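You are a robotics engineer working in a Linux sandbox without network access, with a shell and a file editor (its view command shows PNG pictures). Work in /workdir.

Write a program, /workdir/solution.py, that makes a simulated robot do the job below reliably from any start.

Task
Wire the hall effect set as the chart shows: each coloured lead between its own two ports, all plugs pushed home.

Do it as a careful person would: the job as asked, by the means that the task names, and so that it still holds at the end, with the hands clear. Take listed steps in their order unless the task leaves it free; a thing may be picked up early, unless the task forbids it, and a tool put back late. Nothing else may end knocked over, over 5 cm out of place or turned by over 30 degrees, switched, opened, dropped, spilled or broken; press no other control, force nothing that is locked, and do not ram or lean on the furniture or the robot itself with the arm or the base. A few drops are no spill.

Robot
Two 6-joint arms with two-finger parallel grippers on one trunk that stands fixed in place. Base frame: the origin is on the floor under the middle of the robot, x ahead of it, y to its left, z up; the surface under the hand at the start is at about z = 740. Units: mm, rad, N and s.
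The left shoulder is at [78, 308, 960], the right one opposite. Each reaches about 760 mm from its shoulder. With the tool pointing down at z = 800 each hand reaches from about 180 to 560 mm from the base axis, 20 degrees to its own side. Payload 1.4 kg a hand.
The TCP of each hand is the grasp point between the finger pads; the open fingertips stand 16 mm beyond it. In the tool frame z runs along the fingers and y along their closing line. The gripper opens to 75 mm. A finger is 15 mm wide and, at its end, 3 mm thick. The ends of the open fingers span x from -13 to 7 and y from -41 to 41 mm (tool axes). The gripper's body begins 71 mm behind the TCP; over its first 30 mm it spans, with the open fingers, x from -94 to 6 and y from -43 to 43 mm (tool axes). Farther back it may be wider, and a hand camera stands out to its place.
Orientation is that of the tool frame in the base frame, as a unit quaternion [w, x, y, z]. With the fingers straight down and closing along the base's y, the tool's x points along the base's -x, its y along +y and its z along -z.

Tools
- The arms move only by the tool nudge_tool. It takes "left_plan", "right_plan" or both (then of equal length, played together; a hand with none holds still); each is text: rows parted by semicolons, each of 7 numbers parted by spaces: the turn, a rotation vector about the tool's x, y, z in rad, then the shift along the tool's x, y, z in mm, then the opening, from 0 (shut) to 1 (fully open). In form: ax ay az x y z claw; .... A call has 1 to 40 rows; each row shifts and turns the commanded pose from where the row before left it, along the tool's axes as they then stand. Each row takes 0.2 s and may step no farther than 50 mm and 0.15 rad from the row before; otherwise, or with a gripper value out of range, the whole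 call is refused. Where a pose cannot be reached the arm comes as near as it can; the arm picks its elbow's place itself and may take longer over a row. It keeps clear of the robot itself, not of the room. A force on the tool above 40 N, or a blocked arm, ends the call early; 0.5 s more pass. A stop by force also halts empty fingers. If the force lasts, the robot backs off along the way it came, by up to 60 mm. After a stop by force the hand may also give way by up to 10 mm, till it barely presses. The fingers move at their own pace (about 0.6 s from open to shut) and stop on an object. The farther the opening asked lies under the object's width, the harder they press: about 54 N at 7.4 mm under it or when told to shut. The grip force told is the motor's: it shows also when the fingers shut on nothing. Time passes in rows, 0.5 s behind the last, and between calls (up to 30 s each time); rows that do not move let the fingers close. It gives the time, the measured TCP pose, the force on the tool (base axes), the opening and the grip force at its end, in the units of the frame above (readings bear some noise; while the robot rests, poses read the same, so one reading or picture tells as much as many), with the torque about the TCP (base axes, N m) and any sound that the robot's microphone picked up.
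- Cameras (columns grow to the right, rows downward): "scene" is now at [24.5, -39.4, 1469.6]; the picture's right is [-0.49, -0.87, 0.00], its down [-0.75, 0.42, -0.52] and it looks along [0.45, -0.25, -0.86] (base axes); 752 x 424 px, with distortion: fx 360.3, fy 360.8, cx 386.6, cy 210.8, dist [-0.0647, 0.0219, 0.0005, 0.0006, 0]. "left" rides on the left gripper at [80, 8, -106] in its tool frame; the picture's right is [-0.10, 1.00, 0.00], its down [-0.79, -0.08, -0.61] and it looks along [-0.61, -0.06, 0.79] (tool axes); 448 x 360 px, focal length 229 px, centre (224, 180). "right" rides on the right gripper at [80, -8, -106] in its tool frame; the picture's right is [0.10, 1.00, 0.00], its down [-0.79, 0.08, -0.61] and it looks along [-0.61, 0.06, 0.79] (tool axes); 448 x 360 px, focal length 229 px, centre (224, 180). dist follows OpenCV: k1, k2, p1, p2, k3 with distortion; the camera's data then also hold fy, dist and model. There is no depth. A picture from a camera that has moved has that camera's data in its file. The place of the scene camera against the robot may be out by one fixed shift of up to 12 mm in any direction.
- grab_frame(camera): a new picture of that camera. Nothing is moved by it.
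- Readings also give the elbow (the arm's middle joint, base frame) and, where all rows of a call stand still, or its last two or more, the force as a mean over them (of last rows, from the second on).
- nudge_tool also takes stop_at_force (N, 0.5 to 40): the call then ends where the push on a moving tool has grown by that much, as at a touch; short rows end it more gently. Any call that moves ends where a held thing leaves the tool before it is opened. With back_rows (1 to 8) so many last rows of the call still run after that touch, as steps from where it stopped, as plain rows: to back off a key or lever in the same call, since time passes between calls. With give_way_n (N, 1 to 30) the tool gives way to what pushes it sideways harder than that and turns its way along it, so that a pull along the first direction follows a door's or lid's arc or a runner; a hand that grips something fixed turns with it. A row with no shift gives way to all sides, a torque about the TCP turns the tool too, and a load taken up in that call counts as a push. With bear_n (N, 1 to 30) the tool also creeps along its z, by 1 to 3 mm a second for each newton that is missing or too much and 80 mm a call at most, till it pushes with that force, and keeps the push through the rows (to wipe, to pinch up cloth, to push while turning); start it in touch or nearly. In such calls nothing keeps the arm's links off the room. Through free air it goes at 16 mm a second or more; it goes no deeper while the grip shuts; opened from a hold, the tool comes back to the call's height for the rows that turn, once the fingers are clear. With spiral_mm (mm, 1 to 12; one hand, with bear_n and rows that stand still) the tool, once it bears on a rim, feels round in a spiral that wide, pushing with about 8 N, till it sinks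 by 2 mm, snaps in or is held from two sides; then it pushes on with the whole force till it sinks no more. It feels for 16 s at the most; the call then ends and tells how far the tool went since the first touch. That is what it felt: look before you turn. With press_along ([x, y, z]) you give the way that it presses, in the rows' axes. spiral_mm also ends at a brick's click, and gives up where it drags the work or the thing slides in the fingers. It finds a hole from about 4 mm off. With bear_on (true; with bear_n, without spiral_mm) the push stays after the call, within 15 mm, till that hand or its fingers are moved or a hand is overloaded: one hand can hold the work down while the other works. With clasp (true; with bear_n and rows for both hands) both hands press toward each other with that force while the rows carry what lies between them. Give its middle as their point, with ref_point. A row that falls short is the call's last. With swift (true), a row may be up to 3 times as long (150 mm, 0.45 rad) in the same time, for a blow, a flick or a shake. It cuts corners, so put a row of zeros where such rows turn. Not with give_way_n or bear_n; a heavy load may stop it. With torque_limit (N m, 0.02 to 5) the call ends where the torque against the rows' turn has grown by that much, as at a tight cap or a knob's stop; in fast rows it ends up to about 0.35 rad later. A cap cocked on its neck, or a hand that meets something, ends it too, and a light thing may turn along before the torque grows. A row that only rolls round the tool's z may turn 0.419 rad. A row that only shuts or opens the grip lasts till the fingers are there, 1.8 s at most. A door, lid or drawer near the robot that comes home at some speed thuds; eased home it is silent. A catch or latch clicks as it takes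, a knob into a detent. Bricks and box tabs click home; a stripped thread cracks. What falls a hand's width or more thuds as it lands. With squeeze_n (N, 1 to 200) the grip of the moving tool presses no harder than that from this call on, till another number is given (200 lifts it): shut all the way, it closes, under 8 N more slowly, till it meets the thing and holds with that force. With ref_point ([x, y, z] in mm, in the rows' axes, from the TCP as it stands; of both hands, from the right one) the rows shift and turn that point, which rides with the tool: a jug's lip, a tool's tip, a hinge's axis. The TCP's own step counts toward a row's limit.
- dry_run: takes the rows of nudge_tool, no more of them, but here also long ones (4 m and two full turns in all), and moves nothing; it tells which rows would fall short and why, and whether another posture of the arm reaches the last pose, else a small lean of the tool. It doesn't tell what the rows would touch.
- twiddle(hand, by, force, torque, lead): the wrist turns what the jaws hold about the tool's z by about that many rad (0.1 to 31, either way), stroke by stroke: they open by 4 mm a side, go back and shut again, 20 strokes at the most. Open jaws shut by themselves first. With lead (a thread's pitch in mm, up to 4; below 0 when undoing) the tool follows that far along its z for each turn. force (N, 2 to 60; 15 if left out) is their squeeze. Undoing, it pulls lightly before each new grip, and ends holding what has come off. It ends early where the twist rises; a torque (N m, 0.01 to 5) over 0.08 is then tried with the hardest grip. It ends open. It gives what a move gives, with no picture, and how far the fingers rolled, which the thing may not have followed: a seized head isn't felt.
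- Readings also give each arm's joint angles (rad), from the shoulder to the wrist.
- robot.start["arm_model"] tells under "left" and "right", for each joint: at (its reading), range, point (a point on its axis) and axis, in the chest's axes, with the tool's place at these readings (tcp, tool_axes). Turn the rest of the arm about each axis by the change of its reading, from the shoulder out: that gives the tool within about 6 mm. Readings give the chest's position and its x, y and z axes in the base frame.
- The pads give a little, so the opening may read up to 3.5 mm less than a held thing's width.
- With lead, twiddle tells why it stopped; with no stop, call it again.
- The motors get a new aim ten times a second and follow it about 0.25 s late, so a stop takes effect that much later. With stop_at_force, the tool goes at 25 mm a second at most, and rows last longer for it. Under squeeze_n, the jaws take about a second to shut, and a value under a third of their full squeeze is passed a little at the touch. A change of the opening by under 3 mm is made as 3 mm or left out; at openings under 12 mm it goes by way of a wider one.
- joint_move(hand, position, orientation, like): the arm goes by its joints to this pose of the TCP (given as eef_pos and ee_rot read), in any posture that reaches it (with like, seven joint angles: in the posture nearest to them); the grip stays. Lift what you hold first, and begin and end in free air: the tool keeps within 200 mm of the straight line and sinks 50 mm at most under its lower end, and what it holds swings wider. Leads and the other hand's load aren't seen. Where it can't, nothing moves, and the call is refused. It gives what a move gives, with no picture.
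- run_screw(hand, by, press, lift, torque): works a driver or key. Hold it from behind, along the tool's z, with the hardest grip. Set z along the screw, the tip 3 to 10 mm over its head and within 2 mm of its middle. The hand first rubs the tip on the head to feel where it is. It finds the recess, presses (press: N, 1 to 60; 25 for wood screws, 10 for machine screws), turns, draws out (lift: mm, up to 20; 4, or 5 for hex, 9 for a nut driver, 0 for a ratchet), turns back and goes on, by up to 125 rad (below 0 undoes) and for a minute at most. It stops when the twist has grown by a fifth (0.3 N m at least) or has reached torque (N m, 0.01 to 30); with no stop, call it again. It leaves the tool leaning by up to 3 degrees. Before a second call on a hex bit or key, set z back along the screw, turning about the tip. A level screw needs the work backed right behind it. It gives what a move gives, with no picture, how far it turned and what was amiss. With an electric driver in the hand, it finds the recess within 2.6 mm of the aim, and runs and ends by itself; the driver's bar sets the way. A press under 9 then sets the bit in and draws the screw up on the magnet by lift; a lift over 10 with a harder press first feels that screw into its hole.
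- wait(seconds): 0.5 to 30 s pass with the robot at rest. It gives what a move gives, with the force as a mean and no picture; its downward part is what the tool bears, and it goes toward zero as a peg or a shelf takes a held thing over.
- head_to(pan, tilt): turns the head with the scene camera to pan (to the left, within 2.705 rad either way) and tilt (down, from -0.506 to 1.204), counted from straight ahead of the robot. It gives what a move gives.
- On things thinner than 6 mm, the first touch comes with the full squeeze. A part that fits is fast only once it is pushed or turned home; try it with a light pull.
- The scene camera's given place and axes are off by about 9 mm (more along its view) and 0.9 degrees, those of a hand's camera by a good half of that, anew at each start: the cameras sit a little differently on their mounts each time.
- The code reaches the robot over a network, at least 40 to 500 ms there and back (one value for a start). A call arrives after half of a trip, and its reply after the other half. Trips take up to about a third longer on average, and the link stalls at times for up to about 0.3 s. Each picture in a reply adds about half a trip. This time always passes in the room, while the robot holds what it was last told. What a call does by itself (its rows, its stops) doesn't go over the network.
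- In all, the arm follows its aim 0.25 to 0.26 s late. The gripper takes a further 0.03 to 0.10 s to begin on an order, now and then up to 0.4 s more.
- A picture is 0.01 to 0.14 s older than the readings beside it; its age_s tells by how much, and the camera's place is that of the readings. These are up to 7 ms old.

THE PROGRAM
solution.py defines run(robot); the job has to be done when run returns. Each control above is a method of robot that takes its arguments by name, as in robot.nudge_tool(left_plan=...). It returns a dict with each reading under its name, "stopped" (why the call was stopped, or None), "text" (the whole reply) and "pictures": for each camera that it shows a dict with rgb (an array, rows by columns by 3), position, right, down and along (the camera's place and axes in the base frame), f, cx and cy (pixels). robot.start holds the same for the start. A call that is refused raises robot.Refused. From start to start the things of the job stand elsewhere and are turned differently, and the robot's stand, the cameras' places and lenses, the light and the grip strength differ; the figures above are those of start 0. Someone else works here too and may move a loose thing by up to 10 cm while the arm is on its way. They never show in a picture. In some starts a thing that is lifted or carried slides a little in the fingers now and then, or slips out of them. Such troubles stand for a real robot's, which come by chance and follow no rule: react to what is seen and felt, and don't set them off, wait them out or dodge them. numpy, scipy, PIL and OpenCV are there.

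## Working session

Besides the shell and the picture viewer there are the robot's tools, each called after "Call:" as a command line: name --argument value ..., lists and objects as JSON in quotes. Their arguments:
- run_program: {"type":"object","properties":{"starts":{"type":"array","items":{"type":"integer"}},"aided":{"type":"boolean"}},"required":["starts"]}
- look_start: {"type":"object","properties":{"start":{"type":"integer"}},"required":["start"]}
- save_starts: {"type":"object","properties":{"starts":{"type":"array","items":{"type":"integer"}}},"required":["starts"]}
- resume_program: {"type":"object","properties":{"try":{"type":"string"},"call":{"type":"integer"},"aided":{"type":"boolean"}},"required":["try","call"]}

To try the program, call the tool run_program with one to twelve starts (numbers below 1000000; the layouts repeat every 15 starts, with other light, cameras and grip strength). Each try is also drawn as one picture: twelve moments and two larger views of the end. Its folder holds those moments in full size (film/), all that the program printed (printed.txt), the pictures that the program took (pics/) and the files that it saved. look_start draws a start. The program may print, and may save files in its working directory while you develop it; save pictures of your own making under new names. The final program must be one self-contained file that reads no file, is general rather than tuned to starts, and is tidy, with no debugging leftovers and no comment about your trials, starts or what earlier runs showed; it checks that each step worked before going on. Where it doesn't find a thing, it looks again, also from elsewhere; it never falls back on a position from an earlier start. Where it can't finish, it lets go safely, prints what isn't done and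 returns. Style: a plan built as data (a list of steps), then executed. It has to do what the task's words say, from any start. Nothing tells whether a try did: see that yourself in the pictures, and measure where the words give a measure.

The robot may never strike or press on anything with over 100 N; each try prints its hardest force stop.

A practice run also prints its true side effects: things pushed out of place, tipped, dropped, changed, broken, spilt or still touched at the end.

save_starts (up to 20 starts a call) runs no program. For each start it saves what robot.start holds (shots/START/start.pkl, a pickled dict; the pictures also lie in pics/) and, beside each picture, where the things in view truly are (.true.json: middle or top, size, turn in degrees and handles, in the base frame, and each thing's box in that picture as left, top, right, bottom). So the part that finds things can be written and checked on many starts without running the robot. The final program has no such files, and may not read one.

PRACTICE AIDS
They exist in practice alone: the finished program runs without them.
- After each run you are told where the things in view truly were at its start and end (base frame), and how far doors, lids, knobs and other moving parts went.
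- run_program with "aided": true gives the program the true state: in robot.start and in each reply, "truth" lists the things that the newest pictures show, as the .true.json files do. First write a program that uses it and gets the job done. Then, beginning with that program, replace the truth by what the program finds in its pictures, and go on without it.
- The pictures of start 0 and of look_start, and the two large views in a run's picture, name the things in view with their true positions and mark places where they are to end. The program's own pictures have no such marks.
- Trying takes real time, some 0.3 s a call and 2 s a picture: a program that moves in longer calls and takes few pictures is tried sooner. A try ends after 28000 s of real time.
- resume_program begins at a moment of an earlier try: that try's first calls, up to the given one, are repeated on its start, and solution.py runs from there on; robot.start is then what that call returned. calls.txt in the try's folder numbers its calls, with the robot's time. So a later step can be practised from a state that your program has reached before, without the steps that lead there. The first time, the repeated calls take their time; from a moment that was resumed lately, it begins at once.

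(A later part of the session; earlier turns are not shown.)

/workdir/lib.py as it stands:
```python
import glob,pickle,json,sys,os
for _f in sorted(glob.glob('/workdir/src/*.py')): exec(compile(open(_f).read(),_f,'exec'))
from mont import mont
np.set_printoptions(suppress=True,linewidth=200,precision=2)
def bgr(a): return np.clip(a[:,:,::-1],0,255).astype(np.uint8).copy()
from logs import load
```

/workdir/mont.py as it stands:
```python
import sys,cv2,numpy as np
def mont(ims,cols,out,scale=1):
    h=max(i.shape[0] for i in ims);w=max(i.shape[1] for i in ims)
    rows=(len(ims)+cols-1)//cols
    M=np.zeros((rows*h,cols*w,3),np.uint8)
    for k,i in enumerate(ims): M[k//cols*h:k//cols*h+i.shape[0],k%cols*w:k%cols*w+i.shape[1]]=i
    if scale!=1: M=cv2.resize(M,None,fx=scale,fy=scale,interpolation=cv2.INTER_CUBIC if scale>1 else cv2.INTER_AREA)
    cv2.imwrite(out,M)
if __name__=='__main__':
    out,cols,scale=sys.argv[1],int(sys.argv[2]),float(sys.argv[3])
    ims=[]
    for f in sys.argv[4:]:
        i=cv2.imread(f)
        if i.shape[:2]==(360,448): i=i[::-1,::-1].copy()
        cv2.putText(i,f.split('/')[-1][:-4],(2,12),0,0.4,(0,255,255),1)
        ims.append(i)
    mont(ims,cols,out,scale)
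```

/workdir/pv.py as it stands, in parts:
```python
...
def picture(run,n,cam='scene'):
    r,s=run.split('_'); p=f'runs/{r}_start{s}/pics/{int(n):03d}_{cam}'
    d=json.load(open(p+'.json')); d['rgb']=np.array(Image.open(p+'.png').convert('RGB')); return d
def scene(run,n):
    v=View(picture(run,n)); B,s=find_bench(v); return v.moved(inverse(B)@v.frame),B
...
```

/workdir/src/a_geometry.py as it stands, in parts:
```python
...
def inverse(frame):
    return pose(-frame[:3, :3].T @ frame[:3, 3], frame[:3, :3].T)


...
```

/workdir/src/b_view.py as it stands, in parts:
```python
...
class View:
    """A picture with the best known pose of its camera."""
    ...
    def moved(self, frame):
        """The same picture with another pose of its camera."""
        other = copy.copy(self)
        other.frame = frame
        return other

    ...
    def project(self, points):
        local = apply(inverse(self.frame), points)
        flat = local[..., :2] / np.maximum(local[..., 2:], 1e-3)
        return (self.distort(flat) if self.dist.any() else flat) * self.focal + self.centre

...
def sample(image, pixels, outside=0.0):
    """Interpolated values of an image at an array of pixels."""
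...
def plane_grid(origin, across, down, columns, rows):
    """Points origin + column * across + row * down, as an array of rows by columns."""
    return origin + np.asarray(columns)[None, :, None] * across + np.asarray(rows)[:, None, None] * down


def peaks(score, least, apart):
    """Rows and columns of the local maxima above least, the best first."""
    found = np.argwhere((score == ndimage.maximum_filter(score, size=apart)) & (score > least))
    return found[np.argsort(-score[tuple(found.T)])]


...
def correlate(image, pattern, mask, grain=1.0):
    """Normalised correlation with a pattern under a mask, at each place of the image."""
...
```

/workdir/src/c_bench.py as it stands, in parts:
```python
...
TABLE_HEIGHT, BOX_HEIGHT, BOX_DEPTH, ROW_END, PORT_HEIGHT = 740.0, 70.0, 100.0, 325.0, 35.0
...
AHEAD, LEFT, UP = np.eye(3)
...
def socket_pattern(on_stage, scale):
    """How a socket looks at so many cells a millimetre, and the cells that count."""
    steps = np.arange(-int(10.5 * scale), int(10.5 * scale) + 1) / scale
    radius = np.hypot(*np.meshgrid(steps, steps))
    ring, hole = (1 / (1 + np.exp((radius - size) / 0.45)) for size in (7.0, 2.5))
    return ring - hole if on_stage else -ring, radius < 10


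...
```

```bash
cd /workdir; ls runs/057_start188/pics | grep png | tr '\n' ' '; cut -c1-150 runs/057_start188/calls.txt; cat src/c_bench.py
```

```text
000_left.png 000_right.png 000_scene.png 005_scene.png 008_left.png 012_left.png 015_left.png 019_left.png 024_left.png 027_left.png 031_left.png 034_left.png 1 2.8 s nudge_tool
2 5.6 s nudge_tool
3 6.8 s head_to
4 6.8 s grab_frame
5 7.1 s dry_run
6 10.5 s nudge_tool
7 10.6 s grab_frame
8 11.3 s dry_run
9 13.1 s nudge_tool
10 13.2 s grab_frame
11 14.0 s dry_run
12 15.9 s nudge_tool
13 16.0 s grab_frame
14 16.8 s dry_run
15 18.7 s nudge_tool
16 18.8 s grab_frame
17 22.8 s nudge_tool
18 22.9 s dry_run
19 26.3 s nudge_tool
20 26.4 s grab_frame
21 27.0 s dry_run
22 28.8 s nudge_tool
23 28.9 s grab_frame
24 29.6 s dry_run
25 31.6 s nudge_tool
26 31.7 s grab_frame
27 32.4 s dry_run
28 34.4 s nudge_tool
29 34.5 s grab_frame
30 38.6 s nudge_tool


# ---------------------------------------------------------------- the set in pictures

# The bench frame has its origin on the table under the middle of the three boxes' fronts; x points into the boxes.
TABLE_HEIGHT, BOX_HEIGHT, BOX_DEPTH, ROW_END, PORT_HEIGHT = 740.0, 70.0, 100.0, 325.0, 35.0
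MAT_END, MAT_FRONT = 425.0, -335.0
PORT_NAMES = ["GUARD", "OUT+", "OUT-", "SHIELD", "1", "2", "3", "4", "PROBE", "HI", "LO", "FIELD"]
PORTS = grid([0], [290, 245, 200, 112.5, 67.5, 22.5, -22.5, -67.5, -112.5, -200, -245, -290], [PORT_HEIGHT])
ON_STAGE = np.abs(PORTS[:, 1]) < 150          # light rings on the dark stage; the others are dark on cream
AHEAD, LEFT, UP = np.eye(3)


def level_pose(x, y, z, yaw):
    return pose([x, y, z], turn([0, 0, yaw]))


def box_probes():
    """Points on and around the three boxes, and how light each should look."""
    stage, sides = np.arange(-140, 141, 20.0), np.r_[np.arange(170, 321, 15.0), np.arange(-320, -169, 15.0)]
    patches = [(grid([5, 50, 95], stage[np.abs(stage) > 45], [BOX_HEIGHT]), -0.8),
               (grid([0], stage, [6, 20]), -1.0),
               (grid([5, 13, 55], sides, [BOX_HEIGHT]), 1.2),
               (grid([25, 45, 75, 95], [-320, -170, 170, 320], [BOX_HEIGHT]), 1.2),
               (grid([0], sides, [8, 20, 64]), 0.2),
               (grid([-7], stage, [0]), -0.1),
               (grid([106], sides, [BOX_HEIGHT]), 0.0),
               (grid([5, 25, 45, 75, 95], [-330, 330], [BOX_HEIGHT]), 0.0),
               (grid([25, 45, 75], [-160, -150, 150, 160], [BOX_HEIGHT]), -0.3)]
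    lights = np.concatenate([[light] * len(points) for points, light in patches])
    return np.vstack([points for points, _ in patches]), lights


def find_bench(view, near=None):
    """The bench frame in the frame of a scene picture, and how well the boxes fit there (1 at best)."""
    probes, lights = box_probes()
    lights = unit(lights - lights.mean())
    steps = np.linspace(-1, 1, 5)
    tries = grid(np.arange(400, 701, 20.0), np.arange(-260, 261, 20.0), np.arange(-0.3, 0.31, 0.075))
    if near is not None:
        tries = np.r_[near[:2, 3], math.atan2(near[1, 0], near[0, 0])] + grid(steps * 20, steps * 20, steps * 0.03)
    for blur, span in ((5, 14.0), (3, 6.0), (1.7, 2.5), (1.3, 1.0), (1.3, 0.0)):
        origins = np.c_[tries[:, :2], [TABLE_HEIGHT] * len(tries)]
        points = probes @ yaw_rotations(tries[:, 2]).transpose(0, 2, 1) + origins[:, None]
        values = sample(cv2.GaussianBlur(view.grey, (0, 0), blur), view.project(points), view.grey.mean())
        scores = values @ lights / (values.std(axis=1) * math.sqrt(len(lights)) + 30)
        x, y, yaw = tries[scores.argmax()]
        tries = grid(x + steps * span, y + steps * span, yaw + steps * span / 250)
    return level_pose(x, y, TABLE_HEIGHT, yaw), scores.max()


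def socket_pattern(on_stage, scale):
    """How a socket looks at so many cells a millimetre, and the cells that count."""
    steps = np.arange(-int(10.5 * scale), int(10.5 * scale) + 1) / scale
    radius = np.hypot(*np.meshgrid(steps, steps))
    ring, hole = (1 / (1 + np.exp((radius - size) / 0.45)) for size in (7.0, 2.5))
    return ring - hole if on_stage else -ring, radius < 10


def socket_candidates(view):
    """Pixels that look like sockets, each with whether it is of the stage's kind."""
    face = plane_grid(UP * PORT_HEIGHT, -LEFT, -UP, np.arange(-400, 400.0), np.arange(-75, 75.0))
    pixels = view.project(face)
    image = sample(view.grey, pixels)
    found = []
    for on_stage in (False, True):
        score = correlate(image, *socket_pattern(on_stage, 1), grain=4.0)
        found += [(pixels[row, column], on_stage) for row, column in peaks(score, 0.7, 9)[:14]]
    return found


def locate_socket(view, pixel, on_stage, hidden):
    """The exact pixel of a socket near a pixel, or None where it is not seen whole."""
    steps = np.arange(-42, 43) / 3
    middle = view.on_plane(pixel, np.zeros(3), AHEAD)
    pixels = view.project(plane_grid(middle, -LEFT, -UP, steps, steps))
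    rim = pixels[18:67:4, 18:67:4]
    if not view.sees(rim).all() or sample(hidden, rim, 1.0).mean() > 0.04:
        return None
    score = correlate(sample(view.grey, pixels), *socket_pattern(on_stage, 3), grain=4.0)[33:52, 33:52]
    row, column = np.unravel_index(score.argmax(), score.shape)
    down, right = (np.array([row, column]) + peak_offset(score, row, column) - 9) / 3
    return view.project(middle - UP * down - LEFT * right) if score.max() > 0.82 else None


def find_sockets(view, hidden, ports, doubt):
    """Pixels of those of the ports that a hand's picture shows, if its camera is turned by up to doubt rad."""
    found = socket_candidates(view)
    if not found or not ports:
        return {}
    eye, ports = view.frame[:3, 3], np.array(ports)
    seen = view.rays(np.array([pixel for pixel, _ in found]))
    seen /= np.linalg.norm(seen, axis=1, keepdims=True)
    distance = np.linalg.norm(PORTS[ports] - eye, axis=1)
    wanted = (PORTS[ports] - eye) / distance[:, None]
    alike = np.array([[on_stage == ON_STAGE[port] for port in ports] for _, on_stage in found])
    pairs = np.argwhere(alike & (np.linalg.norm(seen[:, None] - wanted, axis=2) < doubt))
    best, matches, twist = 0.0, [], np.eye(3)
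    for (a, i), (b, j) in itertools.combinations_with_replacement(pairs.tolist(), 2):
        if (a == b) != (i == j):
            continue
        u, _, vt = np.linalg.svd(wanted[[i, j]].T @ seen[[a, b]] + 1e-3 * np.eye(3))
        rotation = u @ np.diag([1, 1, np.linalg.det(u @ vt)]) @ vt
        misses = np.where(alike, np.linalg.norm((seen @ rotation.T)[:, None] - wanted, axis=2) * distance, 99)
        near = np.flatnonzero(misses.min(axis=0) < 4 + 30 * doubt)
        score = np.sum(1 - misses.min(axis=0)[near] / 25) - 0.8 * (np.linalg.norm(turn_vector(rotation)) / doubt) ** 2
        if score > best:
            best, matches, twist = score, [(ports[k], found[misses[:, k].argmin()][0]) for k in near], rotation
    turned = view.moved(pose(eye, twist @ view.frame[:3, :3]))
    exact = {int(port): locate_socket(turned, pixel, ON_STAGE[port], hidden) for port, pixel in matches}
    return {port: pixel for port, pixel in exact.items() if pixel is not None}


# A finger as convex parts; each point is tool x, distance out from the pad, tool z.
FINGER_TIP = np.array([6.0, 1.2, 16.0])
BETWEEN_TIPS = FINGER_TIP * [1, 0, 1]
FINGER_WAIST = np.array([[-29, 0, -12], [-29, 6, -12], [6, 0, -12], [6, 7, -12.0]])
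FINGER_END = np.vstack([[[6, 0, 16], [6, 2.4, 16], [-5, 0, 16], [-5, 2.4, 16]], FINGER_WAIST])
FINGER_ROOT = np.vstack([FINGER_WAIST, [[7, 24, -53], [6, 25, -64], [6, 0, -64], [-66, 0, -64]]])
PALM = grid([-94.0, 6], [-43.0, 43], [-101.0, -62])


def on_finger(points, opening, way):
    """Points of the finger model in the tool frame; way is 1 or -1, the finger's side."""
    return (points + LEFT * opening / 2) * [1, way, 1]


def outline_mask(view, parts, scale=1, corner=(0, 0), size=None):
    """Where convex parts cover the picture, or a window of it drawn scale times as fine."""
    mask = np.zeros(size or view.grey.shape, np.uint8)
    for points in parts:
        pixels = np.clip((view.project(points) - corner + 0.5) * scale - 0.5, -5e3, 5e3)
        cv2.fillConvexPoly(mask, cv2.convexHull(np.round(pixels * 16).astype(np.int32)), 1, shift=4)
    return mask.astype(np.float32)


def hand_mask(view, opening):
    """Where the gripper hides the picture; the view's frame is the camera's pose on the tool."""
    fingers = [on_finger(part, opening, way) for part in (FINGER_END, FINGER_ROOT) for way in (-1, 1)]
    return outline_mask(view, fingers + [PALM])


def find_fingertips(view, opening, reach):
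    """Pixels of the fingertips that stand out clearly; the view's frame is the camera's pose on the tool."""
    tips = {}
    for way in (-1, 1):
        expected = view.project(on_finger(FINGER_TIP, opening, way))
        column, row = np.round(expected).astype(int)
        shape = outline_mask(view, [on_finger(FINGER_END, opening, way)], 4, (column - 9, row - 5), (80, 76))
        shape = cv2.GaussianBlur(cv2.resize(shape, (19, 20), interpolation=cv2.INTER_AREA), (0, 0), 0.6)
        window = np.log(view.grey[row - 5 - reach:row + 15 + reach, column - 9 - reach:column + 10 + reach] + 25)
        score = cv2.matchTemplate(window, -shape, cv2.TM_CCOEFF_NORMED)
        down, right = np.unravel_index(score.argmax(), score.shape)
        if score.max() > 0.9 and 0 < min(down, right) and max(down, right) < 2 * reach:
            tips[way] = expected + (np.array([down, right]) + peak_offset(score, down, right) - reach)[::-1]
    return tips
```

```bash
cd /workdir; python3 - <<'E'
import glob,cv2
from mont import mont
ims=[]
for p in sorted(glob.glob('runs/057_start188/pics/*.png')):
    im=cv2.imread(p)
    if 'scene' in p: im=cv2.resize(im,(448,253))
    im=cv2.copyMakeBorder(im,0,360-im.shape[0],0,0,0); cv2.putText(im,p.split('/')[-1],(2,14),0,.5,(0,255,255),1); ims.append(im)
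mont(ims[:12],4,'v/a.png')
E
```

```text
(no output)
```

View /workdir/v/a.png

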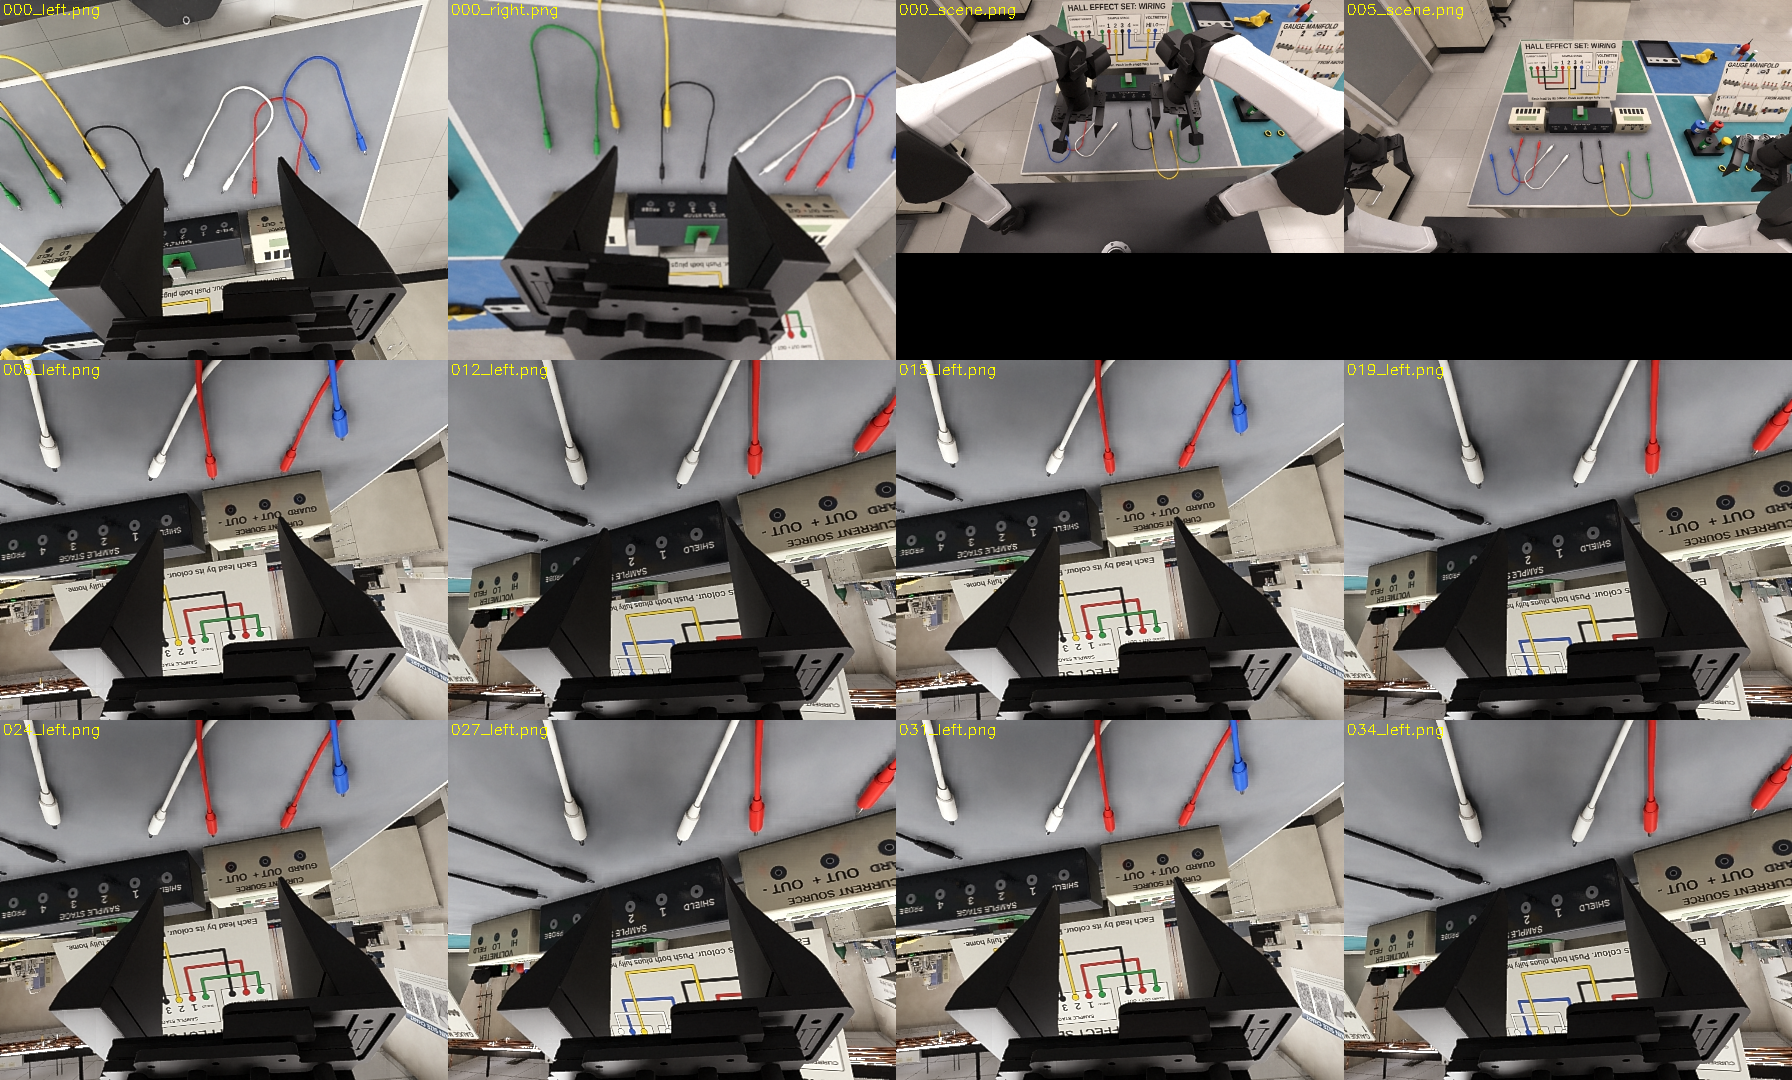

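```bash
cd /workdir; sed -n '1,/^class Arm/p' src/e_arm.py; cat src/b_view.py | sed -n '50,95p'; cat replay.py; ls runs/057_start188
```

```text
# ---------------------------------------------------------------- the arms

JOINTS = [0, 1, 3, 4, 5, 6]                                            # places of the real joints in the readings
STIFFNESS = np.array([80e3, 80e3, 80e3, 10e3, 10e3, 10e3])             # N mm / rad
FRICTION_LAG = np.array([0.007, 0.026, 0.019, 0.026, 0.018, 0.016])    # first guess of what a joint trails by
JOINT_TOLERANCE = np.array([0.0008, 0.001, 0.001, 0.002, 0.002, 0.006])
JOINT_MARGIN = np.array([0.1, 0.1, 0.1, 0.14, 0.14, 0.16])
STRAIGHT_ELBOW = 0.62                                                  # the elbow is kept more bent than this
ASTRAY = 8.0                                                           # more than friction keeps the tool off its goal
FULL_OPENING = 75.0
OFFSET, GAIN, PLAY, LOCAL, MOUNT, BENCH = (slice(k, k + 6) for k in range(0, 36, 6))
ERROR_SPREAD = np.r_[[0.025, 0.04, 0.04, 0.06, 0.06, 0.06], [0.025] * 6, [0.0015] * 6,
                     [0.002, 0.0015, 0.0015, 0.003, 0.003, 0.003],
                     [4, 4, 4, 0.007, 0.007, 0.007], [22, 18, 3, 0.001, 0.001, 0.018]]


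class Trouble(Exception):
    """A step did not work out; the message says what was seen or felt."""


class Chain:
    """Kinematics of one arm in the base frame."""

    def __init__(self, model, chest):
        self.axes = np.array([unit(model["axis"][j]) for j in JOINTS])
        self.points = np.array([model["point"][j] for j in JOINTS]) + chest
        self.zero = np.array([model["at"][j] for j in JOINTS])
        u, _, vt = np.linalg.svd(np.array(model["tool_axes"]).T)
        self.tool = pose(np.array(model["tcp"]) + chest, u @ vt)
        self.low, self.high = np.array([model["range"][j] for j in JOINTS]).T

    def frames(self, q):
        """Tool pose, joint axes and points on them."""
        rotation, shift = np.eye(3), np.zeros(3)
        axes, points = np.empty((6, 3)), np.empty((6, 3))
        for j in range(6):
            axes[j], points[j] = rotation @ self.axes[j], rotation @ self.points[j] + shift
            rotation = rotation @ turn(self.axes[j] * (q[j] - self.zero[j]))
            shift = points[j] - rotation @ self.points[j]
        return pose(shift, rotation) @ self.tool, axes, points

    def forward(self, q):
        return self.frames(q)[0]

    def jacobian(self, q):
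        tool, axes, points = self.frames(q)
        return tool, np.vstack([np.cross(axes, tool[:3, 3] - points).T, axes.T])

    def solve(self, target, q):
        """Joint angles for a pose, in the posture of q; None where they would come near a limit."""
        q = np.array(q, float)
        for _ in range(18):
            tool, jacobian = self.jacobian(q)
            step = np.linalg.lstsq(jacobian, difference(target, tool), rcond=None)[0]
            size = np.abs(step).max()
            q += step * min(1.0, 0.5 / max(size, 1e-9))
            q[2] = max(q[2], STRAIGHT_ELBOW)
            if size < 1e-4:
                return q if np.all((q > self.low + JOINT_MARGIN) & (q < self.high - JOINT_MARGIN)) else None
        return None


class Calibration:
    """A Kalman filter over what makes an arm's readings differ from where it is on the bench.

    Each joint has an offset, a gain error, some play, and a local error that fades as the arm travels.
    """

    def __init__(self, chain, camera, middle):
        self.chain, self.camera, self.middle = chain, camera, middle
        self.bench = np.eye(4)
        self.errors = np.zeros(len(ERROR_SPREAD))
        self.errors[PLAY] = 0.002
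        self.doubt = np.diag(ERROR_SPREAD ** 2)

    def joints(self, errors, q, taken_up):
        return q + errors[OFFSET] + errors[LOCAL] + errors[GAIN] * (q - self.middle) - errors[PLAY] * taken_up

    def reading(self, joints, taken_up):
        errors = self.errors
        scaled = joints - errors[OFFSET] - errors[LOCAL] + errors[GAIN] * self.middle + errors[PLAY] * taken_up
        return scaled / (1 + errors[GAIN])

    def bench_pose(self, errors):
        return self.bench @ small_pose(errors[BENCH])

    def tool(self, errors, q, taken_up):
        return inverse(self.bench_pose(errors)) @ self.chain.forward(self.joints(errors, q, taken_up))

    def mount(self, errors):
        return self.camera @ small_pose(errors[MOUNT])

    def travel(self, angle):
        kept = np.ones(len(self.errors))
        kept[LOCAL] = math.exp(-angle / 0.5)
        self.errors = self.errors * kept
        self.doubt = self.doubt * np.outer(kept, kept) + np.diag(ERROR_SPREAD ** 2 * (1 - kept ** 2))

    def spread(self, measure):
        """Standard deviations of a function of the errors."""
        root = np.linalg.cholesky(self.doubt)
        value = measure(self.errors)
        return np.linalg.norm([(measure(self.errors + 0.01 * column) - value) * 100 for column in root.T], axis=0)

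    def learn(self, misfit, limit=5.0):
        """Takes in a measurement, given as its misfit in standard deviations, unless it belies what is known."""
        root = np.linalg.cholesky(self.doubt)
        fit = least_squares(lambda z: np.r_[z, misfit(self.errors + root @ z)], np.zeros(len(root)),
                            method="lm", max_nfev=400)
        count = len(fit.fun) - len(root)
        if 2 * fit.cost > limit ** 2 + 2 * count:
            return False
        self.errors = self.errors + root @ fit.x
        self.doubt = root @ np.linalg.inv(fit.jac.T @ fit.jac) @ root.T
        return True


class Arm:
        return eye + rays * (np.dot(np.asarray(point) - eye, normal) / (rays @ np.asarray(normal, float)))[..., None]

    def sees(self, pixels, margin=0):
        height, width = self.grey.shape
        return np.all((pixels >= margin) & (pixels <= np.array([width, height]) - 1 - margin), axis=-1)


def sample(image, pixels, outside=0.0):
    """Interpolated values of an image at an array of pixels."""
    flat = np.clip(pixels, -1e4, 1e4).astype(np.float32).reshape(-1, 2)
    block = np.resize(flat, (-(-len(flat) // 256), 256, 2))
    border = [float(outside)] * 4
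    values = cv2.remap(image, block, None, cv2.INTER_LINEAR, borderMode=cv2.BORDER_CONSTANT, borderValue=border)
    return values.reshape((-1,) + image.shape[2:])[:len(flat)].reshape(pixels.shape[:-1] + image.shape[2:])


def plane_grid(origin, across, down, columns, rows):
    """Points origin + column * across + row * down, as an array of rows by columns."""
    return origin + np.asarray(columns)[None, :, None] * across + np.asarray(rows)[:, None, None] * down


def peaks(score, least, apart):
    """Rows and columns of the local maxima above least, the best first."""
    found = np.argwhere((score == ndimage.maximum_filter(score, size=apart)) & (score > least))
    return found[np.argsort(-score[tuple(found.T)])]


def peak_offset(score, row, column):
    """Where between the cells a maximum lies, as (rows, columns)."""
    offsets = []
    for line, at in ((score[:, column], row), (score[row], column)):
        bend = 2 * line[at] - line[at - 1] - line[at + 1] if 0 < at < len(line) - 1 else 0
        offsets.append((line[at + 1] - line[at - 1]) / (2 * bend) if bend > 1e-9 else 0.0)
    return np.array(offsets)


def correlate(image, pattern, mask, grain=1.0):
    """Normalised correlation with a pattern under a mask, at each place of the image."""
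    mask = (mask / mask.sum()).astype(np.float32)
    pattern = pattern - (pattern * mask).sum()
    pattern = (pattern * mask / math.sqrt((pattern ** 2 * mask).sum())).astype(np.float32)
    image = image - image.mean()
    spread = cv2.filter2D(image * image, -1, mask) - cv2.filter2D(image, -1, mask) ** 2
    return cv2.filter2D(image, -1, pattern) / np.sqrt(np.maximum(spread, 0) + grain ** 2)
# replay.py RUN(017_24) CALL [srcdir] : replays a logged try offline and writes the job's state at that call to states/RUN_CALL.py
import glob,pickle,sys,os,base64,zlib
from logs import load
run_name,upto=sys.argv[1],int(sys.argv[2])
src=sys.argv[3] if len(sys.argv)>3 else '/tmp/src_'+run_name.split('_')[0]
for _f in sorted(glob.glob(src+'/*.py')): exec(compile(open(_f).read(),_f,'exec'))
st,LOG=load('runs/'+run_name.replace('_','_start'))
calls=[l for l in LOG if l['kind'] in('call','pic')]
class Done(BaseException): pass
class Fake:
    class Refused(Exception): pass
    start=st; n=0
    def __getattr__(self,name):
        def call(**kw):
            if self.n>=upto: raise Done()
            l=calls[self.n]
            if name!=l.get('name','grab_frame'):
                print('mismatch at',self.n+1,name,l.get('name')); raise self.Refused('x')
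            self.n+=1
            if l['kind']=='pic': return dict(pictures={l['cam']:l['pic']},text='')
            return l['reply']
        return call
JOBS=[]
_init=Job.__init__
def init(self,robot): _init(self,robot); JOBS.append(self)
Job.__init__=init
try: run(Fake())
except Done: pass
job=JOBS[0]; job.robot=None; job.seen=None
for a in job.arms: a.robot=None
os.makedirs('states',exist_ok=True)
open(f'states/{run_name}_{upto}.py','w').write('STATE = '+repr(base64.b64encode(zlib.compress(pickle.dumps(job))).decode())+'\n')
print(job.filled, job.grip and job.grip.piece, job.grip and job.arm.side)
calls.txt
film
film.png
pics
printed.txt
solution.py
```

```bash
cd /workdir; cat > tq.py <<'E'
from pv import *
run=sys.argv[1]; v,B=scene(run,5); print('bench',B[:3,3],math.atan2(B[1,0],B[0,0]))
ims=[]
for n in sys.argv[2:]:
    h=View(picture(run,n,'left')); h=h.moved(inverse(B)@h.frame); print(n,h.frame[:3,3])
    face = plane_grid(UP * PORT_HEIGHT, -LEFT, -UP, np.arange(-400, 400.0), np.arange(-75, 75.0))
    pixels=h.project(face); image=sample(h.grey,pixels); ims.append(cv2.resize(bgr(np.dstack([image]*3)),None,fx=2,fy=2))
    for on_stage in (False,True):
        score=correlate(image,*socket_pattern(on_stage,1),grain=4.0)
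        print(on_stage,[(int(400-c),int(75-r),round(float(score[r,c]),2)) for r,c in peaks(score,0.55,9)[:10]])
mont(ims,1,'v/a.png')
E
python3 tq.py 057_188 8 12
```

```text
bench [565.75 -28.25 740.  ] -0.0019999999999999445
8 [-303.98  164.44  124.9 ]
False [(158, 10, 0.89), (204, 7, 0.87), (251, 4, 0.87), (-99, -28, 0.66), (278, 58, 0.61), (45, -74, 0.59), (-132, -43, 0.57), (269, 60, 0.56), (277, -28, 0.56), (391, -29, 0.56)]
True [(-157, 33, 0.94), (-113, 30, 0.93), (-68, 27, 0.93), (-23, 24, 0.91), (23, 20, 0.88), (68, 17, 0.87), (69, 63, 0.59), (53, -53, 0.57)]
12 [-263.32  133.52  111.1 ]
False [(-339, 39, 0.96), (-295, 35, 0.96), (-251, 32, 0.96), (158, 1, 0.8), (206, -2, 0.78), (-208, -28, 0.69), (-299, 52, 0.68), (-108, -39, 0.67), (138, -74, 0.62), (-262, -45, 0.61)]
True [(-164, 26, 0.93), (19, 12, 0.88), (-27, 15, 0.86), (66, 9, 0.84), (95, 52, 0.56), (244, 41, 0.55)]
```

View /workdir/v/a.png

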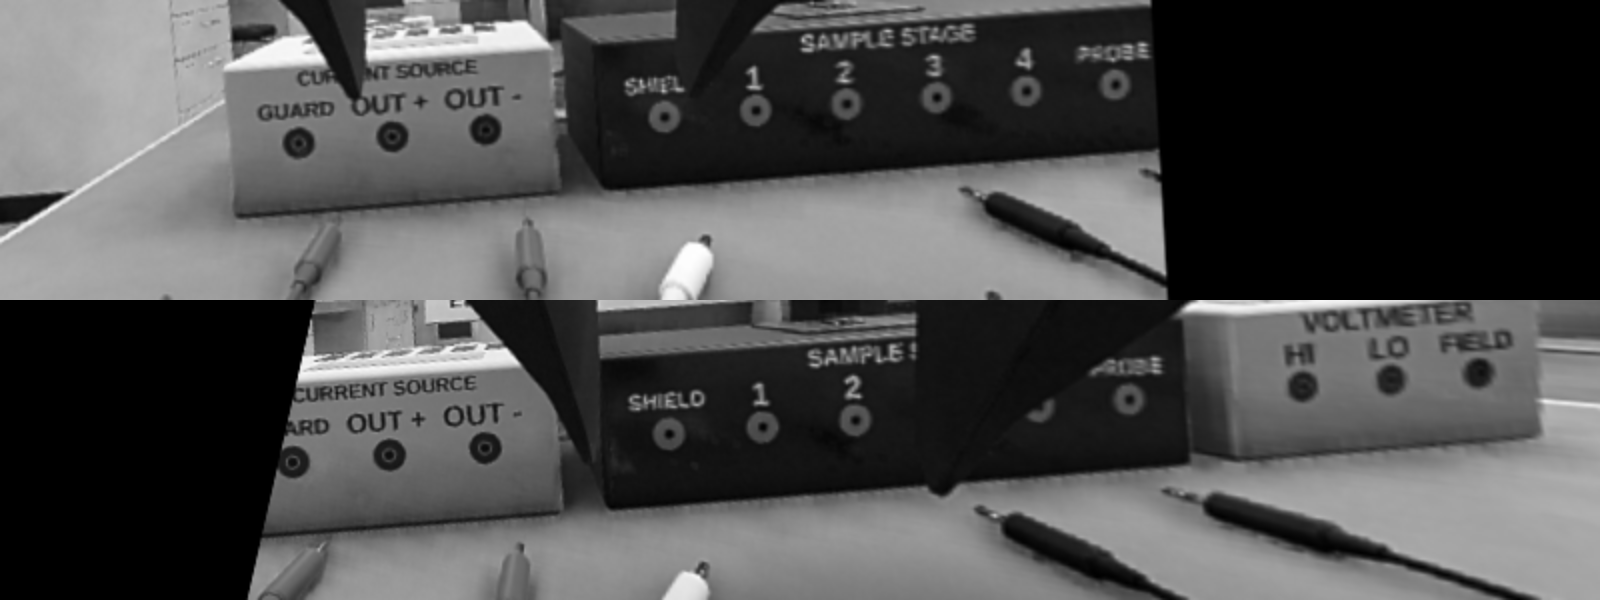

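```bash
cd /workdir && ls src && wc -l src/*.py
```

```text
a_geometry.py
b_view.py
c_bench.py
d_plugs.py
e_arm.py
f_plan.py
g_job.py
h_run.py
   104 src/a_geometry.py
    93 src/b_view.py
   156 src/c_bench.py
   428 src/d_plugs.py
   372 src/e_arm.py
   206 src/f_plan.py
   692 src/g_job.py
    40 src/h_run.py
  2091 total
```

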